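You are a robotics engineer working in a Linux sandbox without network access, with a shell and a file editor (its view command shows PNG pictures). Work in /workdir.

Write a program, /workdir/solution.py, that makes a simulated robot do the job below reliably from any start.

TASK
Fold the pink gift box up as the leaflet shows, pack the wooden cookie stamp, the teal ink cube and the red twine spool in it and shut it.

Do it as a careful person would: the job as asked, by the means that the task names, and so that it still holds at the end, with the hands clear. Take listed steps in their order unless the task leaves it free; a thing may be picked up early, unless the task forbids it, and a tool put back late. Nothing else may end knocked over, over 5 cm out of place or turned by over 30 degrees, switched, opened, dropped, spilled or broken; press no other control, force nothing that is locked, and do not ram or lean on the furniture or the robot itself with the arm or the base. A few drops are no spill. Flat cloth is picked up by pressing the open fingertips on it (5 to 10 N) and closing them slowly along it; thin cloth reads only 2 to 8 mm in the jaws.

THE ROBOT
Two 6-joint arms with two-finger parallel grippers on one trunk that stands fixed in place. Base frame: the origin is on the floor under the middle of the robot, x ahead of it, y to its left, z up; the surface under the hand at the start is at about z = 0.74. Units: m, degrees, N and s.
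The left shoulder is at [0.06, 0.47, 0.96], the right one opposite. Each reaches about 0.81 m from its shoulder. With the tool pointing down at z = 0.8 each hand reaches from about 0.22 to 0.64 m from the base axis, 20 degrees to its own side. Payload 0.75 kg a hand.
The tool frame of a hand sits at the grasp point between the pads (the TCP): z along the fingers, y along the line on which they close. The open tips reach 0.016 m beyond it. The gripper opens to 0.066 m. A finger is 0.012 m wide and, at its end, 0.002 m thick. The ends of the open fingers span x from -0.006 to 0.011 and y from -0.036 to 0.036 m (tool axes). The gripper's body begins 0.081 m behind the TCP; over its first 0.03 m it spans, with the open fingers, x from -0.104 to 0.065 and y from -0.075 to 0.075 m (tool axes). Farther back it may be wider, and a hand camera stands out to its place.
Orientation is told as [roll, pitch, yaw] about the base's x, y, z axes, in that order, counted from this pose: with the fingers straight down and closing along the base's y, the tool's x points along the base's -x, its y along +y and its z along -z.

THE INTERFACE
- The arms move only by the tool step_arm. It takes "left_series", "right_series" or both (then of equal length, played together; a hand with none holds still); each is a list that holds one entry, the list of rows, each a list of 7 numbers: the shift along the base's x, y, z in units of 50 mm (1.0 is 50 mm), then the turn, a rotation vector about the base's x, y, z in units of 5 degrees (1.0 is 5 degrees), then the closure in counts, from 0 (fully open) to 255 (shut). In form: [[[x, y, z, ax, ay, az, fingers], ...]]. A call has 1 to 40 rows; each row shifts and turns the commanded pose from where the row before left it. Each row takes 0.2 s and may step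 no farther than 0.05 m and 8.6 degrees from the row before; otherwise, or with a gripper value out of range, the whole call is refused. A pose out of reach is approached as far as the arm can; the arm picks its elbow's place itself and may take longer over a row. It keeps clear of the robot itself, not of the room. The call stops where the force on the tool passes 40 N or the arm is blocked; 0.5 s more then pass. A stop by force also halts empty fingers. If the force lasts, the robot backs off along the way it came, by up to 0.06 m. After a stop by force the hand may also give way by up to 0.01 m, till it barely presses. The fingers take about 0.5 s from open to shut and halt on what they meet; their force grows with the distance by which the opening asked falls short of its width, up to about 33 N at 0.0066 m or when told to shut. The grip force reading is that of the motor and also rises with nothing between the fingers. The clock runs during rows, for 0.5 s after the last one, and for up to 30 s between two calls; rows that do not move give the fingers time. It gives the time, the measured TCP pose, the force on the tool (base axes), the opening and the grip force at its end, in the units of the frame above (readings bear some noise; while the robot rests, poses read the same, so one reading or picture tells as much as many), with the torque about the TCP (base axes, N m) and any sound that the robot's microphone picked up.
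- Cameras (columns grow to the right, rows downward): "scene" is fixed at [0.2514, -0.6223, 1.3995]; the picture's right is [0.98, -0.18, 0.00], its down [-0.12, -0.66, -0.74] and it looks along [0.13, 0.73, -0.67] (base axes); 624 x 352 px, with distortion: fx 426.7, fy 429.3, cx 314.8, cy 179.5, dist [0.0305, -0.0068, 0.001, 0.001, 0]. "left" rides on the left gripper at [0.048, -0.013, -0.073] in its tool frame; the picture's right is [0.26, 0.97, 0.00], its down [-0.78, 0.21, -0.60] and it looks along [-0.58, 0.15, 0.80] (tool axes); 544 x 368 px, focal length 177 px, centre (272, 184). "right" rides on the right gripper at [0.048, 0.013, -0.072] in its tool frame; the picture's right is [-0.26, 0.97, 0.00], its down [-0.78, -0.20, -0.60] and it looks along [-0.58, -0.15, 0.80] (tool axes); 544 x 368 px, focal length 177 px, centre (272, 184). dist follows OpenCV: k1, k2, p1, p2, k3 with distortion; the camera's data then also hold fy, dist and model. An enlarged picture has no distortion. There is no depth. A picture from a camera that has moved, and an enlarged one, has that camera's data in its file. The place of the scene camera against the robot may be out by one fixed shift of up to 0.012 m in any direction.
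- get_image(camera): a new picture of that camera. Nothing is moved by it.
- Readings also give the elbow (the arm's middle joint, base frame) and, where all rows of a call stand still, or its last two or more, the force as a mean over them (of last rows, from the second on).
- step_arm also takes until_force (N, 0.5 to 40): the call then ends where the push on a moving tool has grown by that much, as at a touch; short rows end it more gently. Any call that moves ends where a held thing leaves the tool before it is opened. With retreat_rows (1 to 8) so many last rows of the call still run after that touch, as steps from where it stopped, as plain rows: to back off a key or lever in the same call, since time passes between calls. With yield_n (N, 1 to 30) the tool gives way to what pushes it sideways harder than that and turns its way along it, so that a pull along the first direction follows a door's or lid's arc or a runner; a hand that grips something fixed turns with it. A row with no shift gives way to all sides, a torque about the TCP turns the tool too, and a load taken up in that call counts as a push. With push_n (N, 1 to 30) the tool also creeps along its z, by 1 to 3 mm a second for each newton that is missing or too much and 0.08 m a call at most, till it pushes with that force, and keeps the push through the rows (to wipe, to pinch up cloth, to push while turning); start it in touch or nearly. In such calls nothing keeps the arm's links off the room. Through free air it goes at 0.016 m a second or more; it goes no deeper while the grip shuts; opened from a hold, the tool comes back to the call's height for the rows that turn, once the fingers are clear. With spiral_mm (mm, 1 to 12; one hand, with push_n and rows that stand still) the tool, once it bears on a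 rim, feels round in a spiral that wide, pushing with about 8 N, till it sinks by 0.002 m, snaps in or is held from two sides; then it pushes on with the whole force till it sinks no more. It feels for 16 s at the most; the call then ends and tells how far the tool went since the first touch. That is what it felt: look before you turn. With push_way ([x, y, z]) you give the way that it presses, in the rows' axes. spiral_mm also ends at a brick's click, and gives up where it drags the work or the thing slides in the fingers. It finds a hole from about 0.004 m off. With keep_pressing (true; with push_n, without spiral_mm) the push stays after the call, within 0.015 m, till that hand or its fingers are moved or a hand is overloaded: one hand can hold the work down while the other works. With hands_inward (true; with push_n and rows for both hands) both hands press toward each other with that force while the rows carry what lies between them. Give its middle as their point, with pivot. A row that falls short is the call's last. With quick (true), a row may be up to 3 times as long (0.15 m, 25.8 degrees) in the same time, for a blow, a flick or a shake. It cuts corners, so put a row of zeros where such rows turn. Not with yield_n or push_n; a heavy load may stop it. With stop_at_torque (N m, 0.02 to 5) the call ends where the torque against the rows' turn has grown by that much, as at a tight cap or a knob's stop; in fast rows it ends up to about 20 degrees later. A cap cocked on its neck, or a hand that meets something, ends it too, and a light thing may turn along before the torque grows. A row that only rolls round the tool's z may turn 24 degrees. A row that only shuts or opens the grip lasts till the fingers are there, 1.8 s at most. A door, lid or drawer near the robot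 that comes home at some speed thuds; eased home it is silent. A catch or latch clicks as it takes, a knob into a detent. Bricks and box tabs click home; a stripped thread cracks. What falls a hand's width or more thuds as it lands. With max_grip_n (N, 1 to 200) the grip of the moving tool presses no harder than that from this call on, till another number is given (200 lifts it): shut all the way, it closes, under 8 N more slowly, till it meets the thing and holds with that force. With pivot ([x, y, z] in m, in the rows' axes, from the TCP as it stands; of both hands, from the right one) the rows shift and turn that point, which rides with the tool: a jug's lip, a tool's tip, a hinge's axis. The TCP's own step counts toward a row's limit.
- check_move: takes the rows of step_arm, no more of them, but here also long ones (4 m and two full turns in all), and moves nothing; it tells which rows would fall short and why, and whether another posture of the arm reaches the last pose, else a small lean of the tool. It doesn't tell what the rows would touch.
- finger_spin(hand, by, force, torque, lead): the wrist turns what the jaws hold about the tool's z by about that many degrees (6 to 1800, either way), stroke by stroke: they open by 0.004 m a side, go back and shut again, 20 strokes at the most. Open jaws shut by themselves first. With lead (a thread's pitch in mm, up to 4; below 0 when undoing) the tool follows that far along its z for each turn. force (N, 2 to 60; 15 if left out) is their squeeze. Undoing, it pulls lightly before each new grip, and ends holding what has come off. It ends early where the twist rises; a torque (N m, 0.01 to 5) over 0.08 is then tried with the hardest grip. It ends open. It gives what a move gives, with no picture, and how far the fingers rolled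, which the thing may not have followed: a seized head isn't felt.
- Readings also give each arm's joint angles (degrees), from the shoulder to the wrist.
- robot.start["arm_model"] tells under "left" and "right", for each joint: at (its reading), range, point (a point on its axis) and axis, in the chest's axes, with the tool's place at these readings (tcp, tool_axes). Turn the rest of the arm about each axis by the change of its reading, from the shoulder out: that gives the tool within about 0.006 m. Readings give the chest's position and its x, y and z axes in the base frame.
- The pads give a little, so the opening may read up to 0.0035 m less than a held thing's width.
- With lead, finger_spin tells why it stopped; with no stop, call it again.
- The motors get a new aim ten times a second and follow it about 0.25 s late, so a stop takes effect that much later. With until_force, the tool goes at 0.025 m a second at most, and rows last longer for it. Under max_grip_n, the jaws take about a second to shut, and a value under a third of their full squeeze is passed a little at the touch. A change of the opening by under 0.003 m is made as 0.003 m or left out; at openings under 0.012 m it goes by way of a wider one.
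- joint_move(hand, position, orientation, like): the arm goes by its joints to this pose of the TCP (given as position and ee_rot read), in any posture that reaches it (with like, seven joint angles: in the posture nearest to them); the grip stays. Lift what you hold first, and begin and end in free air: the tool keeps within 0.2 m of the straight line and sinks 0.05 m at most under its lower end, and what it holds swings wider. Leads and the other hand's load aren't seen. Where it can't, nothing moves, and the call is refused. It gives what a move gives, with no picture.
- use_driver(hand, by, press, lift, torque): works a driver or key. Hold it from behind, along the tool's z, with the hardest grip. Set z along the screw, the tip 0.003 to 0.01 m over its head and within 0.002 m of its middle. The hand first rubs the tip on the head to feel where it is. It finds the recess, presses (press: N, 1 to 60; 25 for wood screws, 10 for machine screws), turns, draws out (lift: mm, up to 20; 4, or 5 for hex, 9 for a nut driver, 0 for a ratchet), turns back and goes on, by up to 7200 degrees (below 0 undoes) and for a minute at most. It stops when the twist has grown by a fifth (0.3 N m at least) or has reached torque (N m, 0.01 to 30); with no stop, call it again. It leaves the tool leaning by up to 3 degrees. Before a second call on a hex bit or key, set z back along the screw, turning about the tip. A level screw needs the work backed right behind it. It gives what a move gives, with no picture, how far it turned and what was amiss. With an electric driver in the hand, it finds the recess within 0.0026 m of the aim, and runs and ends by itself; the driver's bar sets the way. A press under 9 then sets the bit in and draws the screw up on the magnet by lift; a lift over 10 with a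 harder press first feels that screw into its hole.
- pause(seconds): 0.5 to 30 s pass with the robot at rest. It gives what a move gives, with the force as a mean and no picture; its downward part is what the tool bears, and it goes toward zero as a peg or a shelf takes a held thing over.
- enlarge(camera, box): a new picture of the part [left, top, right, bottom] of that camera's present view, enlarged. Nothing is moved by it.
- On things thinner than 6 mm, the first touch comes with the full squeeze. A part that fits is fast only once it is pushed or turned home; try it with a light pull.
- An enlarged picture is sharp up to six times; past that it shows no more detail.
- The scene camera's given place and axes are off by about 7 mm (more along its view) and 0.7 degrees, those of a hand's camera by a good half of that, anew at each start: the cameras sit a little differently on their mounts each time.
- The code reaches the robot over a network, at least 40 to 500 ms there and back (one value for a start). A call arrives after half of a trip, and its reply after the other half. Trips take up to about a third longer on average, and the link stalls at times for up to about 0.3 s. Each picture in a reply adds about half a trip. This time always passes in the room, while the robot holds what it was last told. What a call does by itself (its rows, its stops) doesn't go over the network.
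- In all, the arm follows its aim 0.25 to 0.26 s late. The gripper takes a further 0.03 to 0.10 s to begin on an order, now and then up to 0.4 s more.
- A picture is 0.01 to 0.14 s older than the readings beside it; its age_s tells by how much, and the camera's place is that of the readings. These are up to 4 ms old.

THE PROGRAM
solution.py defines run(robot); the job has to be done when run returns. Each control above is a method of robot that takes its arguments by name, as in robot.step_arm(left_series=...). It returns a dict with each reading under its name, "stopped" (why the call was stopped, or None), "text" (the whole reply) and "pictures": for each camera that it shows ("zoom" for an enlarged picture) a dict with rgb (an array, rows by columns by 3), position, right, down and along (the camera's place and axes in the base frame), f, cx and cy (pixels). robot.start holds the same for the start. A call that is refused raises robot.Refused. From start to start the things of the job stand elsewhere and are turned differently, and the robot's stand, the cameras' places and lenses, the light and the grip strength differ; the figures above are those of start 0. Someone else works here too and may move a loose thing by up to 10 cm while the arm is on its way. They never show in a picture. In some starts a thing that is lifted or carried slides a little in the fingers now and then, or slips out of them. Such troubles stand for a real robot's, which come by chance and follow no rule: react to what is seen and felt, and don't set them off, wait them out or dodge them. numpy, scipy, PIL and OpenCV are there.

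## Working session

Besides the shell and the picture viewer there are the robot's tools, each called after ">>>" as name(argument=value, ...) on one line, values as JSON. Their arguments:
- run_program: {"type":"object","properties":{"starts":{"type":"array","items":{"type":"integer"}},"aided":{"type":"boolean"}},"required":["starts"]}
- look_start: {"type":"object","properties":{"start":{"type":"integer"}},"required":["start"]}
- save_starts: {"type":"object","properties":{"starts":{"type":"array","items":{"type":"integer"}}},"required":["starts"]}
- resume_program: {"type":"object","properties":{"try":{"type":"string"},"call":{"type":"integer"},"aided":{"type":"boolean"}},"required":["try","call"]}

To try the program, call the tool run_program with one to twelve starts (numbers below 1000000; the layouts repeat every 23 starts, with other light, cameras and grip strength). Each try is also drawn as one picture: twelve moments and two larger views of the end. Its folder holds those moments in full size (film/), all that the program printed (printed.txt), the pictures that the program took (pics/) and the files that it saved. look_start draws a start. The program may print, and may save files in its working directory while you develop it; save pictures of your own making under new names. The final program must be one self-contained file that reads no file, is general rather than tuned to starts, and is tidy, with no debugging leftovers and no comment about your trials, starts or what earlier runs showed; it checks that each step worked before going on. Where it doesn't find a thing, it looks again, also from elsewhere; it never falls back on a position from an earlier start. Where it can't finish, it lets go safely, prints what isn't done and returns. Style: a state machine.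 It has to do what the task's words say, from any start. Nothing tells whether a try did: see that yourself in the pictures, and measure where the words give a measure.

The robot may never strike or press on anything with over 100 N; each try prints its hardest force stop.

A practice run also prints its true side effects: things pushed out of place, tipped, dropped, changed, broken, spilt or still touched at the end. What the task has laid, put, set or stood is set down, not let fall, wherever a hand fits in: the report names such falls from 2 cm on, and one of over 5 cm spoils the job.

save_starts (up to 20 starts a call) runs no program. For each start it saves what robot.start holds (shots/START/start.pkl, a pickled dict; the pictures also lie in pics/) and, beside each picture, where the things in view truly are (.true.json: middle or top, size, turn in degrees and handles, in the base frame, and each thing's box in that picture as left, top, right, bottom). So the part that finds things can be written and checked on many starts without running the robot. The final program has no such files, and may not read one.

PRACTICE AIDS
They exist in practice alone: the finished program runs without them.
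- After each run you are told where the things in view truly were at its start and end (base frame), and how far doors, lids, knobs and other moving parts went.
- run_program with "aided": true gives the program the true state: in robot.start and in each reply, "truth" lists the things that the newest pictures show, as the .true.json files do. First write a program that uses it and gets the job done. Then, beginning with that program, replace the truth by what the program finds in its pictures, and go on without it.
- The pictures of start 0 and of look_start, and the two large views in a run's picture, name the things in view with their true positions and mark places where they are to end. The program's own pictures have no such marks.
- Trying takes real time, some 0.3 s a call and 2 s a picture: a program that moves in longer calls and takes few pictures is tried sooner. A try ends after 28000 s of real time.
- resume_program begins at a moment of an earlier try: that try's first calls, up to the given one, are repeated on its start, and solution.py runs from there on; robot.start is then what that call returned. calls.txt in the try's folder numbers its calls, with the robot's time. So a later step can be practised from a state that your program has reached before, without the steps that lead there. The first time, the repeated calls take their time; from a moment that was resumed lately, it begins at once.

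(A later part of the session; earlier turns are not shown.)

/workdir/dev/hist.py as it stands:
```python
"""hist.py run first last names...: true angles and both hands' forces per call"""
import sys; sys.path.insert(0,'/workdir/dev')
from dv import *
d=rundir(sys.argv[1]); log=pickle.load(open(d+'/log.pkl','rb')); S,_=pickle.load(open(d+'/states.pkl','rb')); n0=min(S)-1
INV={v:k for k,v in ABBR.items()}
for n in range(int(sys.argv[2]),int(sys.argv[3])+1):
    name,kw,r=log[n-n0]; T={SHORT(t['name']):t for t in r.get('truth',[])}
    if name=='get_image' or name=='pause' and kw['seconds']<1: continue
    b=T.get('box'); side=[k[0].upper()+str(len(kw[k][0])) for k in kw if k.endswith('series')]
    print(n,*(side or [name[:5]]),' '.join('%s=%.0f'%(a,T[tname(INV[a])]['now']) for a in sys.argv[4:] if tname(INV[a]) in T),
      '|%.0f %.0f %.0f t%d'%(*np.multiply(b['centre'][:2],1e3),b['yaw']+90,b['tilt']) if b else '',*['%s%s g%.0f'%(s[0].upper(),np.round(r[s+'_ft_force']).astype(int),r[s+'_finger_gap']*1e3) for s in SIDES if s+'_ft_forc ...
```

```bash
cd /workdir; cat src/a_geometry.py src/b_arm.py src/c_blank.py
```

```text
import re
from collections import Counter
from itertools import product
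from typing import NamedTuple

import cv2
import numpy as np
from scipy.ndimage import map_coordinates
from scipy.spatial.distance import cdist
from scipy.spatial.transform import Rotation

MM = 0.001
TABLE = 0.74
CARD = 0.003
SIDES = ("left", "right")
X, Y, Z = np.eye(3)
DOWN = np.diag([-1.0, 1.0, -1.0])          # tool axes with the fingers straight down
TIP = np.array([0.0025, 0.0, 0.016])       # middle of the fingertips in the tool frame
OPEN_GAP = 0.066
STAND = (0.15, 0.83)                       # front edge and top of the plate that the arms stand on
GUARD = 0.022                              # the arms refuse to come nearer to it


def unit(v):
    v = np.asarray(v, float)
    return v / np.linalg.norm(v)


def cross(a, b):
    a, b = np.asarray(a, float), np.asarray(b, float)
    return a[..., [1, 2, 0]] * b[..., [2, 0, 1]] - a[..., [2, 0, 1]] * b[..., [1, 2, 0]]


def rotation(v):
    """Matrix of a rotation vector."""
    x, y, z = v
    angle = (x * x + y * y + z * z) ** 0.5
    if angle < 1e-12:
        return np.eye(3)
    k = np.array([[0, -z, y], [z, 0, -x], [-y, x, 0]]) / angle
    return np.eye(3) + np.sin(angle) * k + (1 - np.cos(angle)) * k @ k


def turn(axis, degrees):
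    return rotation(np.asarray(axis, float) * np.radians(degrees))


def rotvec(matrix):
    return Rotation.from_matrix(matrix).as_rotvec()


def frame(position=(0, 0, 0), axes=None):
    t = np.eye(4)
    t[:3, 3] = position
    if axes is not None:
        t[:3, :3] = axes
    return t


def apply(t, points):
    return np.asarray(points, float) @ t[:3, :3].T + t[:3, 3]


def inverse(t):
    return frame(-t[:3, :3].T @ t[:3, 3], t[:3, :3].T)


def blend(a, b, share):
    step = rotvec(b[:3, :3] @ a[:3, :3].T)
    return frame(a[:3, 3] + share * (b[:3, 3] - a[:3, 3]), rotation(share * step) @ a[:3, :3])


def apart(a, b):
    """Distance (m) and angle (degrees) between two frames."""
    cosine = (np.trace(a[:3, :3].T @ b[:3, :3]) - 1) / 2
    return np.linalg.norm(a[:3, 3] - b[:3, 3]), np.degrees(np.arccos(np.clip(cosine, -1, 1)))


def tool_axes(along, closing):
    """Tool axes with the fingers pointing along one direction and closing near another."""
    z = unit(along)
    y = unit(closing - np.dot(closing, z) * z)
    return np.column_stack([cross(y, z), y, z])


def discomfort(margins):
    """Cost of margins that are ample at 1 and used up at 0."""
    return float((np.maximum(1 - np.array(margins), 0) ** 2).sum())


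class Chain:
    """Kinematics of one arm, up to the middle of its fingertips."""

    JOINTS = [0, 1, 3, 4, 5, 6]

    def __init__(self, start, side):
        model = start["arm_model"][side]
        chest = np.array(start["chest position"])
        self.rest = np.radians(model["at"])[self.JOINTS]
        self.limits = np.radians(model["range"])[self.JOINTS]
        self.points = np.array(model["point"])[self.JOINTS] + chest
        self.axes = np.array([unit(model["axis"][j]) for j in self.JOINTS])
        axes = Rotation.from_matrix(np.array(model["tool_axes"]).T).as_matrix()
        self.tip = frame(np.array(model["tcp"]) + chest, axes) @ frame(TIP)
        self.upright = self.links(np.zeros(6))

    def links(self, q):
        """Tip frame, and each joint's point and axis."""
        r, t = np.eye(3), np.zeros(3)
        points, axes = np.empty((6, 3)), np.empty((6, 3))
        for j in range(6):
            points[j], axes[j] = r @ self.points[j] + t, r @ self.axes[j]
            r = r @ rotation(self.axes[j] * (q[j] - self.rest[j]))
            t = points[j] - r @ self.points[j]
        return frame(t, r) @ self.tip, points, axes

    def forward(self, q):
        return self.links(q)[0]

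    def jacobian(self, q):
        pose, points, axes = self.links(q)
        return pose, np.vstack([cross(axes, pose[:3, 3] - points).T, axes.T])

    def droop(self, q):
        """How far the arm's own weight pulls each joint past its command."""
        pose, points, axes = self.links(q)
        weights = [(1, 0.79, 0.3 * points[1] + 0.7 * points[2]), (2, 0.32, (points[2] + points[3]) / 2),
                   (3, 0.41, (points[3] + points[4]) / 2), (4, 0.12, points[4]),
                   (5, 0.6, apply(pose, [-0.015, 0, -0.115]))]
        torque = sum(cross(at - points, -9.81 * mass * Z) * (np.arange(6) <= last)[:, None]
                     for last, mass, at in weights)
        return (torque * axes).sum(1) * np.radians([0, 0.145, 0.19, 0.8, 0.8, 0])

    def solve(self, goal, q):
        """Joint angles nearest to q for a tip frame, and what is still missing (m)."""
        weights = np.array([1, 1, 1, 0.3, 0.3, 0.3])
        for _ in range(40):
            pose, jac = self.jacobian(q)
            miss = np.r_[goal[:3, 3] - pose[:3, 3], rotvec(goal[:3, :3] @ pose[:3, :3].T)] * weights
            if np.abs(miss).max() < 5e-6:
                break
            jac = jac * weights[:, None]
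            step = np.linalg.solve(jac.T @ jac + 1e-5 * np.eye(6), jac.T @ miss)
            q = np.clip(q + step * min(1, 0.4 / np.abs(step).max()), *self.limits.T)
        return q, np.linalg.norm(miss)

    def postures(self, poses):
        """Joint angles along some tip frames, and how badly the arm likes them (0 at best, 1 and more at a limit)."""
        poses = np.array(poses)
        tip, points, axes = self.upright
        upper, fore = points[2] - points[1], points[4] - points[2]
        a, b = np.linalg.norm(upper), np.linalg.norm(fore)
        reach = (poses @ np.r_[apply(inverse(tip), points[4]), 1])[:, :3] - points[1]
        d = np.linalg.norm(reach, axis=1)
        swing, slope = np.arctan2(reach[:, 1], reach[:, 0]), np.arccos(reach[:, 2] / d)
        shoulder = slope - np.arccos(np.clip((a * a + d * d - b * b) / (2 * a * d), -1, 1))
        forearm = slope + np.arccos(np.clip((b * b + d * d - a * a) / (2 * b * d), -1, 1))
        shoulder -= np.arctan2(upper[0], upper[2])
        wrist = Rotation.from_euler("ZY", np.c_[swing, forearm]).inv() * Rotation.from_matrix(
            poses[:, :3, :3] @ tip[:3, :3].T)
        q = np.c_[swing, shoulder, forearm - shoulder, wrist.as_euler("ZYZ")]
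        options = []
        for flip in (0, 1):
            option = q * [1, 1, 1, 1, 1 - 2 * flip, 1] + flip * np.pi * np.array([0, 0, 0, 1, 0, 1])
            rolls = np.unwrap(option[:, [3, 5]], axis=0)
            option[:, [3, 5]] = rolls - 2 * np.pi * np.round((rolls.max(0) + rolls.min(0)) / (4 * np.pi))
            option *= axes.sum(1).round()
            slack = np.degrees(np.minimum(option - self.limits[:, 0], self.limits[:, 1] - option)).min()
            whirl = np.degrees(np.abs(np.diff(option[:, 3]))).max(initial=0)
            ease = [(0.6 - d.max()) / 0.09, (d.min() - 0.17) / 0.08, slack / 15, 1.4 - whirl / 50,
                    0.3 + np.degrees(np.abs(option[:, 4])).min() / 30]
            options.append((discomfort(ease) + 0.01 * np.abs(option[:, 3]).mean(), option))
        return min(options, key=lambda pair: pair[0])


class Arm:
    """One arm: its calibration, its commanded pose and the play of its joints."""

    FRICTION = np.radians([0.2, 0.58, 0.45, 0.15, 0.1, 0.22])
    STIFFNESS = np.array([100, 390, 300, 60, 70, 20])

    def __init__(self, start, side):
        self.side = side
        self.chain = Chain(start, side)
        self.offset = np.zeros(6)              # true joint angles less the readings
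        self.mount = np.zeros(6)               # shift and turn of the camera on its mount
        self.read(start)
        self.command = frame(self.chain.forward(self.q - self.chain.droop(self.q))[:3, 3], DOWN)
        self.sag = np.zeros(6)                 # lead of the command that the model misses
        self.sense = np.zeros(6)               # which way each joint last went
        self.aim = self.q + self.offset
        self.strain = np.zeros(6)
        self.push = np.zeros(3)
        self.grip = 0
        self.astray = True                     # the command is not known exactly, as after a stop

    def read(self, reply):
        angles = Rotation.from_euler("xyz", reply[self.side + "_ee_rot"], degrees=True)
        self.reading = frame(reply[self.side + "_position"], angles.as_matrix() @ DOWN) @ frame(TIP)
        coarse = np.radians(reply[self.side + "_joint angles"])[Chain.JOINTS]
        pose, jac = self.chain.jacobian(coarse)
        miss = self.reading[:3, 3] - pose[:3, 3]
        self.q = coarse + jac[:3].T @ np.linalg.solve(jac[:3] @ jac[:3].T + 1e-4 * np.eye(3), miss)
        self.gap = reply[self.side + "_finger_gap"]
        self.force = np.array(reply[self.side + "_ft_force"])

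    @property
    def rest_pose(self):
        return frame([0.3, 0.4 if self.side == "left" else -0.3, 0.98], DOWN)

    @property
    def pose(self):
        """Where the fingertips truly are."""
        return self.chain.forward(self.q + self.offset)

    @property
    def target(self):
        """Where the fingertips were last sent."""
        return self.chain.forward(self.aim)

    def row(self, aim, grip, push):
        """The step_arm row for these true joint angles, this closure and this force on the work."""
        strain = self.chain.jacobian(aim)[1][:3].T @ push / self.STIFFNESS
        moved = aim + strain - self.aim - self.strain
        self.sense = np.clip(self.sense + moved / np.radians(0.06), -1, 1)
        self.aim, self.strain, self.grip, self.push = aim, strain, grip, push
        lead = self.sag + strain + self.sense * self.FRICTION - self.chain.droop(aim)
        goal = self.chain.forward(aim - self.offset + lead)
        old, new = self.command @ frame(-TIP), goal @ frame(-TIP)
        self.command = goal
        shift = (new[:3, 3] - old[:3, 3]) / 0.05
        spin = np.degrees(rotvec(new[:3, :3] @ old[:3, :3].T)) / 5
        return [float(v) for v in np.r_[shift, spin]] + [int(round(grip))]

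    def learn_sag(self, share):
        """After a move through free air, take up what the joints still lack."""
        self.sag = np.clip(self.sag + share * (self.aim - self.offset - self.q), -0.015, 0.015)

    def restart(self, sunk):
        """After a stop the command is the pose of that moment, from which the arm has sunk by a share of its droop."""
        self.command = self.chain.forward(self.q - sunk * self.chain.droop(self.q))
        self.aim, self.astray = self.q + self.offset, True
        self.sense, self.strain, self.push = np.zeros(6), np.zeros(6), np.zeros(3)


def mirrored(half):
    return half + [(x, -y) for x, y in half[::-1] if y != 0]


HALF_OUTLINE = [
    (-111.8, 0), (-113.1, 5), (-116.8, 8.6), (-121.7, 9.8), (-121.7, 90), (-119.5, 90), (-118.2, 120),
    (-104, 145), (-66.3, 145), (-61.5, 140.5), (-61, 93), (-59.5, 95), (-59.8, 157.5), (-56, 157.5),
    (-53.3, 224), (-42.5, 224), (-40, 226.6), (-22, 226.6), (-19.5, 224), (19.5, 224), (22, 226.6),
    (40, 226.6), (42.5, 224), (53.3, 224), (56, 157.5), (59.8, 157.5), (59.5, 95), (61, 93),
    (61.5, 140.5), (66.3, 145), (104, 145), (118.2, 120), (119.5, 92), (122, 90), (124.5, 84),
    (126.5, 93), (130, 100.8), (140.4, 113.6), (154.3, 125.3), (172.5, 137), (211, 137), (230, 84),
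    (238, 84), (238, 78.7), (272, 78.7), (282, 77), (290, 71), (294, 63), (295, 55), (295, 0)]
OUTLINE = np.array(mirrored(HALF_OUTLINE)) * MM


def lying(x, y, yaw):
    """Frame of a thing that lies on the table."""
    return frame([x, y, TABLE], rotation([0, 0, yaw]))


def side_panels(side, s):
    """The panels on one side of the blank: parent, a point of the crease, outward heading, corners."""
    ear = [(61, 90), (61.5, 140.5), (66.3, 145), (104, 145), (118.2, 120), (119.5, 90)]
    wing = [(124.5, 82.5), (126.5, 93), (130, 100.8), (140.4, 113.6), (154.3, 125.3), (172.5, 137),
            (211, 137), (230, 82.5)]
    panels = {
        "front ear": ("front", (-90, 90), [(-x, y) for x, y in ear]),
        "back ear": ("back", (90, 90), ear),
        "outer": ("base", (0, 93.3), [(-59.7, 93.3), (-59.7, 156.4), (59.7, 156.4), (59.7, 93.3)]),
        "top": (side + " outer", (0, 156.4), [(-56, 156.4), (-56, 163), (56, 163), (56, 156.4)]),
        "inner": (side + " top", (0, 163), [(-56, 163), (-53.3, 224), (53.3, 224), (56, 163)]),
        "wing": ("lid", (180, 82.5), wing)}
    return {f"{side} {name}": (parent, (x, s * y), 90 * s, [(u, s * v) for u, v in corners])
            for name, (parent, (x, y), corners) in panels.items()}


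PANELS = {
    "base": (None, (0, 0), 0, mirrored([(-59, 93.3), (59, 93.3)])),
    "front": ("base", (-59, 0), 180, mirrored([(-121.7, 90), (-59, 90)])),
    "back": ("base", (59, 0), 0, mirrored([(59, 90), (122, 90)])),
    "lid": ("back", (122, 0), 0, mirrored([(122, 82.5), (237, 82.5)])),
    "tuck": ("lid", (237, 0), 0, mirrored([(237, 78.7)] + HALF_OUTLINE[-6:-1])),
    **side_panels("left", 1), **side_panels("right", -1)}


def borders(corners):
    """Outward normals and distances of a convex panel's edges."""
    corners = np.array(corners) * MM
    normals = (np.roll(corners, -1, 0) - corners)[:, ::-1] * [1, -1]
    normals /= np.linalg.norm(normals, axis=1, keepdims=True)
    normals *= np.sign(((corners - corners.mean(0)) * normals).sum(1))[:, None]
    return normals, (corners * normals).sum(1)


BORDERS = {name: borders(panel[3]) for name, panel in PANELS.items()}


def family(name):
    """A panel and all that hang on it."""
    return [name] + [kin for child, panel in PANELS.items() if panel[0] == name for kin in family(child)]


class Carton:
    """The box as far as it is folded: its place on the table and the angle of every crease."""

    def __init__(self, place, angles=None):
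        self.place = np.array(place, float)
        self.angles = {name: 0.0 for name in PANELS} | (angles or {})
        self.frames = {}
        self.coming = []                       # later shapes that the arms are to leave room for

    def bent(self, angles):
        return Carton(self.place, self.angles | angles)

    @property
    def base(self):
        return lying(*self.place)

    def moved(self, place):
        return Carton(place, self.angles)

    @property
    def shown(self):
        """The panels that are not tucked away."""
        hidden = [f"{side} {name}" for side in SIDES for name in ("inner", "front ear", "back ear")
                  if self.angles[side + " top"] + self.angles[side + " inner"] > 165]
        if self.angles["lid"] > 80:
            hidden += ["left wing", "right wing", "tuck"]
        return [name for name in PANELS if name not in hidden]

    def crease(self, name):
        """Frame on a panel's crease, fixed to its parent: x outward, z to the inside of the fold."""
        parent, (x, y), heading, _ = PANELS[name]
        return self.panel(parent) @ frame([x * MM, y * MM, 0], turn(Z, heading))

    def flap(self, name):
        """The crease's frame, turned with the panel."""
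        return self.crease(name) @ frame(axes=turn(Y, -self.angles[name]))

    def panel(self, name):
        """Frame that takes a panel's points from the middle plane of the flat blank to their place."""
        parent, (x, y), heading, _ = PANELS[name]
        if parent is None:
            return self.base @ frame([0, 0, CARD / 2])
        if name not in self.frames:
            self.frames[name] = self.flap(name) @ inverse(frame([x * MM, y * MM, 0], turn(Z, heading)))
        return self.frames[name]

    def beside(self, name, points):
        """How far points lie beyond a panel's border, and how far to the inside of its middle plane."""
        local = apply(inverse(self.panel(name)), points)
        normals, distances = BORDERS[name]
        return (local[..., :2] @ normals.T - distances).max(-1), local[..., 2]


def rim_samples(step=0.004):
    """Points on the cut edges and creases of the flat blank: their panels, places, outward normals, and which are cut."""
    def between(a, b):
        count = int(np.linalg.norm(b - a) / step)
        return [np.r_[a + (k + 0.5) / count * (b - a), 0] for k in range(count)]

    flat, samples = Carton((0, 0, 0)), []
    for a, b in zip(OUTLINE, np.roll(OUTLINE, -1, 0)):
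        for point in between(a, b):
            owner = np.argmin([flat.beside(name, point)[0] for name in PANELS])
            samples.append((owner, point, cross(Z, unit(np.r_[b - a, 0])), True))
    for owner, (name, (parent, spot, heading, corners)) in enumerate(PANELS.items()):
        if parent:
            outward = turn(Z, heading) @ X
            ends = sorted(np.array(corners) * MM, key=lambda corner: corner @ outward[:2])[:2]
            for point, s in product(between(*ends), (1, -1)):
                point = point + (np.r_[spot, 0] * MM - point) @ outward * outward
                samples.append((owner, point, s * outward, False))
    return [np.array(column) for column in zip(*samples)]


RIM_PANELS, RIM_POINTS, RIM_NORMALS, RIM_CUT = rim_samples()
```

```bash
cd /workdir; cat src/d_vision.py; cat dev/dj.py dev/stub.py dev/sub.py
```

```text
class View:
    """A picture with its camera; a hand's view keeps the arm's reading for later correction."""

    def __init__(self, picture, arm=None):
        self.rgb = picture["rgb"].astype(np.float32)
        self.focal = np.array([picture["f"], picture.get("fy", picture["f"])])
        self.centre = np.array([picture["cx"], picture["cy"]]) - 0.5
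        self.dist = picture.get("dist", np.zeros(5))
        axes = np.column_stack([picture["right"], picture["down"], picture["along"]])
        self.pose = frame(picture["position"], Rotation.from_matrix(axes).as_matrix())
        self.arm = arm
        if arm:
            self.q = arm.q.copy()
            self.seat = inverse(arm.chain.forward(self.q)) @ self.pose
            self.pose = self.corrected(arm.offset, arm.mount)
        self.white = self.table_colour()
        self.colour = cv2.GaussianBlur(self.rgb, (0, 0), 0.6) / self.white
        red, green, blue = self.colour.transpose(2, 0, 1)
        self.pink = np.clip((red + 0.8 * blue - 1.8 * green) / (red + green + blue + 0.1) / 0.115, -0.15, 1)
        dark = cv2.morphologyEx((self.colour.max(-1) < 0.36).astype(np.uint8), cv2.MORPH_OPEN, np.ones((5, 5)))
        self.blind = cv2.dilate(cv2.morphologyEx(dark, cv2.MORPH_CLOSE, np.ones((11, 11))), np.ones((7, 7)))
        self.evidence = np.where(self.blind, 0, self.pink - 0.45)

    def table_colour(self):
        pixels = self.rgb[::4, ::4].reshape(-1, 3) + 1
        red, green, blue = pixels.T
        pale = (green > 90) & (red < 1.18 * green) & (red > 0.95 * green) & (blue > 0.76 * green) & (red < 252)
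        return np.median(pixels[pale], 0) if pale.sum() > 200 else np.array([195, 184, 166], np.float32)

    def corrected(self, offset, mount):
        seat = frame(self.seat[:3, 3] + mount[:3], rotation(mount[3:]) @ self.seat[:3, :3])
        return self.arm.chain.forward(self.q + offset) @ seat

    def riding(self, tip):
        """The camera's frame when its hand's fingertips are elsewhere."""
        return tip @ inverse(self.arm.chain.forward(self.q + self.arm.offset)) @ self.pose

    def project(self, points, pose=None):
        """Pixels of points in the base frame."""
        pose = self.pose if pose is None else pose
        local = (points - pose[:3, 3]) @ pose[:3, :3]
        flat = local[..., :2] / np.maximum(local[..., 2:], 1e-3)
        r2 = np.minimum((flat ** 2).sum(-1, keepdims=True), 2.0)
        return self.centre + self.focal * flat * (1 + self.dist[0] * r2 + self.dist[1] * r2 ** 2)

    def sample(self, image, pixels, outside=0.0):
        return map_coordinates(image, [pixels[..., 1], pixels[..., 0]], np.float32, order=1, cval=outside)

    def shows(self, pixels):
        return self.sample(self.blind, pixels, 1) < 0.5


def units(vectors):
    return vectors / (np.linalg.norm(vectors, axis=-1, keepdims=True) + 1e-12)


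def dots(a, b):
    return (a * b).sum(-1)


def first_hits(carton, eye, points):
    """How far beyond each point the line of sight through it first meets the box."""
    shares = np.full(len(points), np.inf)
    for name, (normals, distances) in BORDERS.items():
        back = inverse(carton.panel(name))
        start, way = apply(back, eye), (points - eye) @ back[:3, :3].T
        share = -start[2] / (way[:, 2] + 1e-12)
        inside = ((start[:2] + share[:, None] * way[:, :2]) @ normals.T - distances).max(1) < 0
        shares = np.where(inside & (share > 0), np.minimum(share, shares), shares)
    return (shares - 1) * np.linalg.norm(points - eye, axis=1)


class Rims:
    """The borders at which a view should show the box's pink ending: against the room, or at the pale cut edge."""

    def __init__(self, view, carton, pose=None, names=PANELS, anywhere=False):
        self.view, pose = view, view.pose if pose is None else pose
        eye, chosen = pose[:3, 3], np.isin(RIM_PANELS, [list(PANELS).index(name) for name in names])
        self.panels, self.local, cut = RIM_PANELS[chosen], RIM_POINTS[chosen], RIM_CUT[chosen]
        axes = np.array([carton.panel(name)[:3, :3] for name in PANELS])[self.panels]
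        points, normals, faces = self.points(carton), dots(axes, RIM_NORMALS[chosen, None]), axes[..., 2]
        sight, tangents = units(eye - points), cross(faces, normals)
        across = units(cross(sight, tangents))
        across *= np.sign(dots(across, normals))[:, None]
        shift = np.where(cut[:, None], np.sign(dots(faces, sight))[:, None] * faces, across) * CARD / 2
        points = points + shift
        depth = (points - eye) @ pose[:3, 2]
        pixel = depth[:, None] / view.focal[0]
        strip = cut * (dots(normals, sight) > 0) * np.abs(dots(faces, across)) * CARD
        rays = np.concatenate([points, points - 2 * pixel * across, points + (2.5 * pixel + strip[:, None]) * across])
        here, inside, outside = first_hits(carton, eye, rays).reshape(3, -1)
        pixels = view.project(points, pose)
        along = view.project(points + 1e-4 * tangents, pose) - pixels
        out = units(along[:, ::-1] * [1, -1])
        out *= np.sign(dots(view.project(points + 1e-4 * across, pose) - pixels, out))[:, None]
        good = (depth > 0.03) & (here > -0.004) & np.isfinite(inside) & (anywhere | view.shows(pixels))
        good &= np.isinf(outside) | (strip > 1.3 * pixel[:, 0])
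        self.local = self.local + dots(axes.transpose(0, 2, 1), shift[:, None])
        self.pixels, self.out, self.across = pixels, out, across
        self.keep(good)

    def keep(self, chosen):
        for name in ("panels", "local", "pixels", "out", "across"):
            setattr(self, name, getattr(self, name)[chosen])

    def points(self, carton):
        frames = np.array([carton.panel(name) for name in PANELS])[self.panels]
        return dots(frames[:, :3, :3], self.local[:, None]) + frames[:, :3, 3]

    def drops(self, reach):
        """Pixel offsets across the borders, and how much the pink falls off at each."""
        steps = np.arange(-reach - 2.5, reach + 2.6, 0.5)
        line = self.pixels[:, None] + self.out[:, None] * steps[:, None]
        pink = self.view.sample(self.view.pink, line)
        return steps[3:-3], (pink[:, :-6] - pink[:, 6:]) * self.view.shows(line[:, 3:-3])

    def support(self, reach=1.5):
        """For each point, from 0 to 1, how well the picture bears it out."""
        steps, drops = self.drops(reach)
        return np.clip(drops[:, np.abs(steps) <= reach].max(1) / 0.4, 0, 1)

    def snap(self, reach):
        """Move the pixels to the borders that the picture shows nearby, and drop those without one."""
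        steps, drops = self.drops(reach)
        rows = np.arange(len(drops))[:, None]
        best = 2 + (np.minimum(drops, 0.6) * np.exp(-(steps / (2 * reach)) ** 2))[:, 2:-2].argmax(1)
        near = np.clip(best[:, None] + np.arange(-4, 5), 0, len(steps) - 1)
        peak = drops[rows, near].max(1)
        weights = np.maximum(drops[rows, near] - 0.4 * peak[:, None], 1e-6)
        self.pixels = self.pixels + self.out * (dots(weights, steps[near]) / weights.sum(1))[:, None]
        self.keep(peak > 0.25)
        return self

    def misses(self, carton, pose):
        return dots(self.view.project(self.points(carton), pose) - self.pixels, self.out)


def robust_fit(residuals, start, spread, scale, rounds=6, prior=None):
    """Gauss-Newton with outlier weights and a prior of the given spread."""
    x = np.array(start, float)
    prior = x.copy() if prior is None else prior
    for _ in range(rounds):
        miss = residuals(x)
        jac = np.column_stack([(residuals(x + 1e-5 * e) - miss) / 1e-5 for e in np.eye(len(x))])
        weight = 1 / (1 + (miss / scale) ** 2) / scale ** 2
        normal = jac.T @ (jac * weight[:, None]) + np.diag(1 / spread ** 2)
        x -= np.linalg.solve(normal, jac.T @ (weight * miss) + (x - prior) / spread ** 2)
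    return x


def drifted(pose, drift):
    return frame(pose[:3, 3] + drift[:3], rotation(drift[3:]) @ pose[:3, :3])


def lock_on(view, carton):
    """The borders of the flat blank in one view, found by letting its camera drift toward them."""
    drift = np.zeros(6)
    carton = sweep([view], sweep([view], carton, PANELS, 0.06, 12, 0.012), PANELS, 0.015, 4.5, 0.005)
    for reach in (14, 7, 3):
        rims = Rims(view, carton, drifted(view.pose, drift)).snap(reach)
        if len(rims.pixels) < 25:
            return None
        drift = robust_fit(lambda x: rims.misses(carton, drifted(view.pose, x)), drift,
                           np.r_[[0.004] * 3, [0.03] * 3], max(0.5, reach / 4), 4, np.zeros(6))
    return rims if np.median(np.abs(rims.misses(carton, drifted(view.pose, drift)))) < 0.5 else None


def calibrate(arms, found, place):
    """Fit joint offsets, camera mounts and the blank's place to its borders in many views; gives place and misfit."""
    slot = {arm: 3 + 13 * k for k, arm in enumerate(arms)}
    x = np.concatenate([place] + [np.r_[arm.offset, arm.mount, 0] for arm in arms])
    prior = np.r_[place, np.zeros(13 * len(arms))]
    per_arm = np.r_[np.radians([0.5, 0.5, 0.5, 2, 2, 2]), [0.004] * 3, np.radians([0.4] * 3), 0.5]
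    spread = np.concatenate([[0.05, 0.05, 0.2]] + [per_arm] * len(arms))

    def misses(x):
        blank, own = Carton(x[:3]), {arm: x[first:] for arm, first in slot.items()}
        return np.concatenate([rims.misses(blank, rims.view.corrected(*own[rims.view.arm][:12].reshape(2, 6)))
                               + own[rims.view.arm][12] for rims in found])

    for scale in (8, 2, 0.8):
        x = robust_fit(misses, x, spread, scale, 3, prior)
    for arm, first in slot.items():
        offset, arm.mount = x[first:first + 12].reshape(2, 6)
        arm.aim, arm.offset = arm.aim + offset - arm.offset, offset
    return x[:3], np.median(np.abs(misses(x)))


def sweep(views, carton, names, span, spin, step):
    """The place, within a span (m) and a spin (degrees), at which the pink in some views suits the box best."""
    shifts, yaws = np.arange(-span, span + 1e-6, step), np.arange(-spin, spin + 1e-6, 300 * step)
    grid = np.array(list(product(shifts, shifts, [0])))
    scores = np.zeros((len(yaws), len(grid)))
    for view in views:
        rims = Rims(view, carton, names=names, anywhere=True)
        rims.keep(slice(None, None, 3))
        points = rims.points(carton) - carton.base[:3, 3]
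        for k, yaw in enumerate(yaws):
            for s in (1, -1):
                probes = (points - s * 0.7 * step * rims.across) @ turn(Z, yaw).T + carton.base[:3, 3]
                scores[k] += s * view.sample(view.evidence, view.project(probes + grid[:, None])).sum(1)
    k, best = np.unravel_index(scores.argmax(), scores.shape)
    return Carton(carton.place + [*grid[best, :2], np.radians(yaws[k])], carton.angles)


def silhouette(view, carton):
    mask = np.zeros(view.pink.shape, np.uint8)
    for name, panel in PANELS.items():
        corners = apply(carton.panel(name), np.c_[panel[3], np.zeros(len(panel[3]))] * MM)
        if ((corners - view.pose[:3, 3]) @ view.pose[:3, 2]).min() > 0.01:
            cv2.fillConvexPoly(mask, np.round(view.project(corners) * 4).astype(np.int32), 1, shift=2)
    return mask


def scan(views, carton, name, angles):
    """The box with one crease at that of some angles which the views bear out best, by its borders and its area."""
    def score(angle):
        bent = carton.bent({name: angle})
        return sum((Rims(view, bent, names=carton.shown).support(2) - 0.45).sum()
                   + (silhouette(view, bent) * view.evidence).sum() / 40 for view in views)

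    expected = carton.angles[name]
    return carton.bent({name: max(angles, key=lambda angle: score(angle) - abs(angle - expected) / 15)})


def refine(views, carton, names, reaches):
    """Fit the place and the angles of the named panels to their borders; each camera may be a little off."""
    free = [name for name in names if name != "base"]
    prior = np.r_[carton.place, [carton.angles[name] for name in free], np.zeros(3 * len(views))]
    spread = np.r_[0.004, 0.004, 0.03, [PLAY.get(name.split()[-1], 1.5) for name in free], [0.0002] * 3 * len(views)]

    def state(x):
        poses = [frame(drift) @ view.pose for view, drift in zip(views, x[3 + len(free):].reshape(-1, 3))]
        return Carton(x[:3], carton.angles | dict(zip(free, x[3:]))), poses

    def misses(x):
        box, poses = state(x)
        return np.concatenate([rims.misses(box, pose) for rims, pose in zip(found, poses)])

    x = prior
    for reach in reaches:
        box, poses = state(x)
        found = [Rims(view, box, pose, names).snap(reach) for view, pose in zip(views, poses)]
        x = robust_fit(misses, x, spread, max(0.7, reach / 3), 3, prior)
    return state(x)[0]


PLAY = {"outer": 1.0, "top": 0.3, "inner": 0.3, "lid": 1.5, "back": 3, "front": 2.5, "wing": 4, "tuck": 1.0}


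def agreement(views, carton, names, reach=2):
    """The share of the named panels' borders that the views bear out, and how many points they could show."""
    support = np.concatenate([Rims(view, carton, names=names).support(reach) for view in views])
    return support.sum() / max(len(support), 1), len(support)


def unexplained(views, carton):
    """The share of the pink around the box that its silhouette does not cover."""
    inside = outside = 1
    for view in views:
        pink, mask = (view.evidence > 0.15).astype(np.uint8), silhouette(view, carton)
        patches = cv2.connectedComponents(cv2.erode(pink, np.ones((3, 3))))[1]
        joined = np.isin(patches, patches[mask > 0]) & (patches > 0)
        inside, outside = inside + joined.sum(), outside + (joined > cv2.dilate(mask, np.ones((7, 7)))).sum()
    return outside / inside


def track(views, carton, doubts):
    """Find the box again: first its place, by the panels that are sure, then each doubtful crease within its range.
    Gives how well the views bear it out, and the box."""
    unsure = [kin for name in doubts for kin in family(name)]
    sure, found = [name for name in carton.shown if name not in unsure], []
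    for stages in ([], [(0.13, 45, 0.013)]):
        box = carton
        for stage in stages + [(0.016, 6, 0.004)]:
            box = sweep(views, box, sure, *stage)
        box = refine(views, box, sure, (8, 5, 3))
        for name in list(doubts) * min(len(doubts), 2):
            box = scan(views, box, name, np.arange(doubts[name][0], doubts[name][1] + 1, 5))
        box = refine(views, box, box.shown, (5, 3, 2))
        found.append((agreement(views, box, box.shown)[0] - 2 * unexplained(views, box), box))
        if found[-1][0] > 0.7:
            break
    return max(found, key=lambda pair: pair[0])


def vagueness(lens, pose, carton, names):
    """How poorly a camera at this pose would tell the box's place and the angles of the named creases."""
    rims = Rims(lens, carton, pose, carton.shown)
    changes = [carton.moved(carton.place + step) for step in np.diag([MM, MM, 0.008])]
    changes += [carton.bent({name: carton.angles[name] + 2}) for name in names]
    jac = np.column_stack([rims.misses(change, pose) for change in changes])
    return np.trace(np.linalg.inv(jac.T @ jac + 0.1 * np.eye(len(changes))))
"""Job with logging: compares vision with the truth (if aided), snapshots each state for resuming."""
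import sys; sys.path.insert(0,'/workdir/dev')
import dv
from dv import *
from vt import diff
def short(c,names=None): return ' '.join('%s=%.0f'%(ABBR[n],c.angles[n]) for n in (names or ABBR) if names or abs(c.angles[n])>1.5)+' |%.0f %.0f %.0f'%tuple(c.place*[1e3,1e3,57.3])
_track=dv.track; TR=[]
def track(views,carton,doubts):
    r=_track(views,carton,doubts); TR.append(r[0]); return r
dv.track=track
_agree=dv.agreement; AG=[]
def agreement(views,carton,names,reach=2):
    r=_agree(views,carton,names,reach)
    if reach==3: AG.append('%.2f/%d'%r)
    return r
dv.agreement=agreement
_cal=dv.calibrate
def calibrate(arms,found,place):
    r=_cal(arms,found,place); print('  calib',len(found),'misfit %.2f'%r[1],[np.degrees(a.offset).round(1).tolist() for a in arms]); return r
dv.calibrate=calibrate
def clock(R): return next((l[2]['t'] for l in R.log[::-1] if 't' in l[2]),0)
class DevJob(Job):
    G=None; use_truth=False; until=None
    def setup(s): s.obs=[]; s.snaps={}; s.last={}; s.t0=time.time()
    def step(s,state):
        R=s.body.robot; s.body.robot=None
        s.snaps[R.n]=pickle.dumps(({k:v for k,v in vars(s).items() if k not in('obs','snaps','use_truth','until','lenses')},state.__name__,R.T,[(a.side,i) for i,a in enumerate(s.lenses)]))
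        s.body.robot=R; s.head='[%d %ds] %s'%(R.n,clock(R),state.__name__)
        if state.__name__ in(s.until if isinstance(s.until,tuple) else (s.until,)): print(s.head,'STOP'); return None
        if state.__name__ not in('next_item',): print(s.head)
        nxt=Job.step(s,state)
        if state.__name__=='calibrate' and 'box' in R.T and nxt==s.find_items:
            s.G=gauge_of(R,s.carton.place); print('  gauge',(apply(s.G,[.35,.2,0])-[.35,.2,0])[:2]*1e3)
        if state.__name__=='calibrate': pickle.dump({a.side:{k:v for k,v in vars(l).items() if k!='arm'} for a,l in s.lenses.items()},open('lenses.pkl','wb')); s.lens_file=os.path.abspath('lenses.pkl')
        return nxt
    def observe(s,changes=None,place=None,arm=None):
        R=s.body.robot; before=s.carton; n0=R.n; del TR[:]
        try: Job.observe(s,changes,place,arm)
        finally:
            c=s.carton; t=None; seen={}
            for l in R.log[len(R.log)-(R.n-n0):]:
                if l[0]=='get_image': seen.update({SHORT(x['name']):x for x in l[2].get('truth',[])})
            if s.G is not None and seen:
                R.seen=seen; t=truth(R,s.G); t=Carton(t.place+[0,0,2*np.pi*round((c.place[2]-t.place[2])/2/np.pi)],{n:t.angles[n] if tname(n) in seen else c.angles[n] for n in PANELS if n!='base'})
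            ref=t or c; names=[n for n in ABBR if abs(ref.angles[n]-s.last.get(n,0))>2.5 or n in(changes or{}) and changes[n][1:]]
            s.last.update({n:ref.angles[n] for n in names})
            print('    ',short(ref,names) if names else short(ref,['back']),'tilt%d'%seen['box']['tilt'] if seen.get('box',{}).get('tilt') else '','~',' '.join('%.2f'%x for x in TR),('err '+diff(c,t,seen,3)) if t else '',*(['chk']+AG if AG else [])); del AG[:]
            s.obs.append(dict(n0=n0,n=R.n,before=(before.place,before.angles),changes=changes,place=place,truth=t and (t.place,t.angles),seen=set(seen)))
            if t and s.use_truth: s.carton=t
        return s.carton.angles
    def spot(s,view,item,centre,span):
        sc,P=spot_item(view,item,np.array([*centre[:2],TABLE+ITEM_HEIGHT+.002]),span); t=s.body.robot.seen.get(SHORT(item.name))
        e='' if not t or s.G is None else 'err %.0f %.0f yaw %.0f'%(*(P[:2,3]-apply(s.G,t['centre'])[:2])*1e3,(np.degrees(np.arctan2(P[1,0],P[0,0]))-t['yaw']+45)%90-45)+' tilt%d'%t['tilt']
        print('    ',item.name.split()[-1],'%.2f'%sc,(P[:2,3]*1e3).round(),e)
        return Job.spot(s,view,item,centre,span)
def play(robot,resume=None,use_truth=False,until=None,state=None,prepare=None):
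    R=Logged(robot)
    if resume:
        d=rundir(resume[0]); V,name,T,_=pickle.loads(pickle.load(open(d+'/snaps.pkl','rb'))[resume[1]])
        J=DevJob.__new__(DevJob); vars(J).update(V); J.body.robot=R; R.n=resume[1]; R.T={**T,**R.T}; J.lenses={}
        for side,v in pickle.load(open(J.lens_file,'rb')).items():
            l=View.__new__(View); vars(l).update(v); l.arm=J.body.arms[side]; J.lenses[l.arm]=l
        last=J.last; J.setup(); J.last=last; first=getattr(J,state or name)
    else: J=DevJob(R); J.setup(); first=None
    J.use_truth,J.until=use_truth,until
    if prepare: prepare(J)
    try: J.run(first)
    finally:
        print('[%d %ds] end, real %ds'%(R.n,clock(R),time.time()-J.t0))
        if real(robot): R.save(); pickle.dump(J.snaps,open('snaps.pkl','wb')); pickle.dump(J.obs,open('obs.pkl','wb'))
    return J
import sys; sys.path.insert(0,'/workdir/dev')
from dj import *
def run(robot): play(robot)
def sub(p,*pairs):
    p='/workdir/src/'+p if '/' not in p else p; s=open(p).read()
    for a,b in pairs:
        if isinstance(a,tuple):
            i=s.index(a[0]); j=s.index(a[1],i) if a[1] else len(s); s=s[:i]+b+s[j:]
        else:
            assert s.count(a)==1,(p,a,s.count(a)); s=s.replace(a,b)
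    open(p,'w').write(s)
```

```bash
cd /workdir; head -40 runs/083_start9/printed.txt; python3 dev/hist.py 83.9 100 135 Lw lid B F 2>&1 | tail -45; cat dev/rowchk.py
```

```text
[0 0s] find_box
[6 4s] calibrate
  calib 13 misfit 0.21 [[0.9, 0.4, -0.7, -2.6, -0.5, -1.2], [0.3, 0.1, -0.2, -1.3, -1.0, -0.1]]
  gauge [5.   0.05]
[57 113s] find_items
     cube 1.15 [ 555. -255.] err -1 -3 yaw -2 tilt0
     spool 0.99 [ 540. -178.] err 2 0 yaw -44 tilt0
     stamp 0.90 [ 576. -325.] err 2 -0 yaw -2 tilt0
[61 128s] lay_out
     B=-0 |346 192 24  ~ 0.94 err 0.4 0.6 0.3  chk 0.97/267
[76 156s] lay_out
[76 156s] crease_wing
  [88] row 4 (left hand): the held thing left the tool
     Lw=20 |345 191 23  ~ 0.94 err 0.5 0.1 0.2 F0:+4 Lw20:-8 chk 0.89/226
[97 200s] lay_out
[97 200s] crease_wing
  [109] row 4 (left hand): the held thing left the tool
     Lw=36 |348 187 22  ~ 0.94 err 0.5 0.4 0.1 F0:+4 Lw36:-12 chk 0.90/217
[118 242s] raise_back
     Lw=30 |346 177 18  ~ 0.89 err 0.1 1.6 0.0 F0:+4 Lw30:-10 chk 0.86/236
[132 272s] crease_wing
     Lw=42 |346 178 17  ~ 0.93 0.93 err 0.2 0.7 -0.0 F0:+5 Lw42:-4 chk 0.89/210
[153 317s] raise_back
     Lw=38 |347 163 13  ~ 0.94 err -0.5 1.6 0.1 F0:+7 chk 0.91/220
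[167 350s] crease_wing
     Lw=42 |347 164 12  ~ 0.99 0.95 0.95 err 0.0 1.2 -0.1 F0:+5 chk 0.79/224
[193 404s] raise_back
     Lw=42 |346 151 8  ~ 0.95 err -0.1 1.2 -0.0 F-0:+8 chk 0.88/207
[207 438s] crease_wing
     Lw=44 |346 151 7  ~ 0.99 0.96 0.95 err -0.0 1.2 -0.0 F-0:+6 chk 0.88/225
[232 494s] raise_back
     Lw=44 |346 139 3  ~ 0.95 err 0.1 1.8 0.0 F-0:+9 chk 0.91/214
[246 528s] crease_wing
Not done: the step crease_wing and those after it.
[256 547s] end, real 604s
101 L4 Lw=20 lid=0 B=-0 |340 190 23 t0 L[-4  1  3] g66 R[-1 -1  0] g66
102 L1 Lw=20 lid=0 B=-0 |340 190 23 t0 L[-5  1  2] g66 R[-1 -2  1] g66
103 L2 Lw=20 lid=0 B=-0 |340 190 23 t0 L[1 1 3] g66 R[-2 -1  0] g66
104 L2 Lw=20 lid=0 B=-0 |340 190 23 t0 L[-1  1  6] g66 R[-1 -1  0] g66
105 L3 Lw=20 lid=0 B=-0 |340 190 23 t0 L[ 2  0 20] g66 R[-2 -1  1] g66
106 L6 Lw=20 lid=0 B=-0 |339 191 23 t0 L[ 2 -1 17] g53 R[-1 -1  1] g66
107 L13 Lw=66 lid=0 B=-0 |339 191 23 t0 L[-8  5 20] g48 R[0 0 0] g66
108 pause Lw=66 lid=0 B=-0 |339 191 23 t0 L[-8  4 19] g48 R[0 0 0] g66
109 L6 Lw=52 lid=0 B=-0 |339 191 23 t0 L[-7  4  2] g45 R[2 0 0] g66
110 R2 Lw=52 lid=0 B=-0 |339 191 23 t0 L[-6  3  2] g45 R[6 4 3] g66
111 L3 Lw=42 lid=0 B=-0 |342 189 22 t0 L[ 6 -2  1] g45 R[5 4 2] g66
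112 L3 Lw=36 lid=0 B=-0 |343 187 22 t0 L[ 3 -1  1] g65 R[5 3 1] g66
113 L4 Lw=36 lid=0 B=-0 |343 187 22 t0 L[ 8 -2 -4] g66 R[5 3 0] g66
114 L12 Lw=36 lid=0 B=-0 F=0 |343 187 22 t0 L[8 2 0] g66 R[3 2 2] g66
115 joint Lw=36 lid=0 B=-0 F=0 |343 187 22 t0 L[8 0 0] g66 R[4 3 1] g66
116 L1 Lw=36 lid=0 B=-0 F=0 |343 187 22 t0 L[ 6  0 -1] g66 R[3 3 0] g66
119 L40 Lw=36 lid=0 B=-0 |343 187 22 t0 L[2 0 2] g30 R[2 2 0] g66
120 L4 Lw=36 lid=0 B=-0 |343 187 22 t0 L[0 0 3] g30 R[2 2 1] g66
123 L4 Lw=28 lid=0 B=-0 |342 184 20 t0 L[-5  0  4] g30 R[2 2 0] g66
124 L2 Lw=28 lid=0 B=-0 |342 183 20 t0 L[ 6  2 -6] g30 R[ 2  2 -1] g66
125 L2 Lw=28 lid=0 B=-0 |342 183 20 t0 L[ 6  2 -6] g30 R[ 2  2 -1] g66
126 L2 Lw=28 lid=0 B=-0 |342 183 20 t0 L[ 6  1 -6] g30 R[2 2 0] g66
127 L5 Lw=32 lid=0 B=-0 |341 178 18 t0 L[ 0  1 -5] g0 R[2 2 0] g66
128 L5 Lw=32 lid=0 B=-0 |341 178 18 t0 L[-2  1 -6] g0 R[1 0 0] g66
129 L9 Lw=30 lid=0 B=-0 |341 177 18 t0 L[ 6  1 -5] g30 R[1 1 0] g66
130 L13 Lw=30 lid=0 B=-0 F=0 |341 177 18 t0 L[ 6 -1  1] g66 R[1 1 0] g66
133 L40 Lw=30 lid=0 B=-0 |341 177 18 t0 L[-7  2  1] g66 R[ 1  1 -1] g66
134 L5 Lw=30 lid=0 B=-0 |341 177 18 t0 L[-8  2  2] g66 R[ 1  0 -1] g66
"""rowchk.py run call: clearance along the rows of a call against the true box before it"""
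import sys; sys.path.insert(0,'/workdir/dev')
from dj import *
d=rundir(sys.argv[1]); n=int(sys.argv[2]); log=pickle.load(open(d+'/log.pkl','rb')); S,_=pickle.load(open(d+'/states.pkl','rb')); n0=min(S)-1
snaps=pickle.load(open(d+'/snaps.pkl','rb')); V=pickle.loads(snaps[max(k for k in snaps if k<n)])[0]
arms,T=pickle.loads(S[n-1]); c=truth(type('R',(),dict(T=T,seen=T)),V['G']); c=V['carton'].moved(c.place) if len(sys.argv)>3 else c
B=V['body']; B.arms=arms; B.left,B.right=arms['left'],arms['right']; kw=log[n-n0][1]; print(short(c))
for side in SIDES:
    if side+'_series' not in kw: continue
    a=arms[side]; rows=np.array(kw[side+'_series'][0]); end=pickle.loads(S[n])[0][side]; P=end.command@frame(-TIP); poses=[P]
    for r in rows[::-1]:
        P=frame(P[:3,3]-r[:3]*.05,rotation(-np.radians(5*r[3:6]))@P[:3,:3]); poses.append(P)
    q=a.q
    for k,P in enumerate(poses[::-1]):
        q=a.chain.solve(P@frame(TIP),q)[0]; t=a.chain.forward(q+a.offset+a.chain.droop(q))
        if k%2==0: print(k,(t[:3,3]*1e3).round(),np.degrees(q).round(),why(B,a,[Stance(t,a.gap)],c).split(') ')[1])
```

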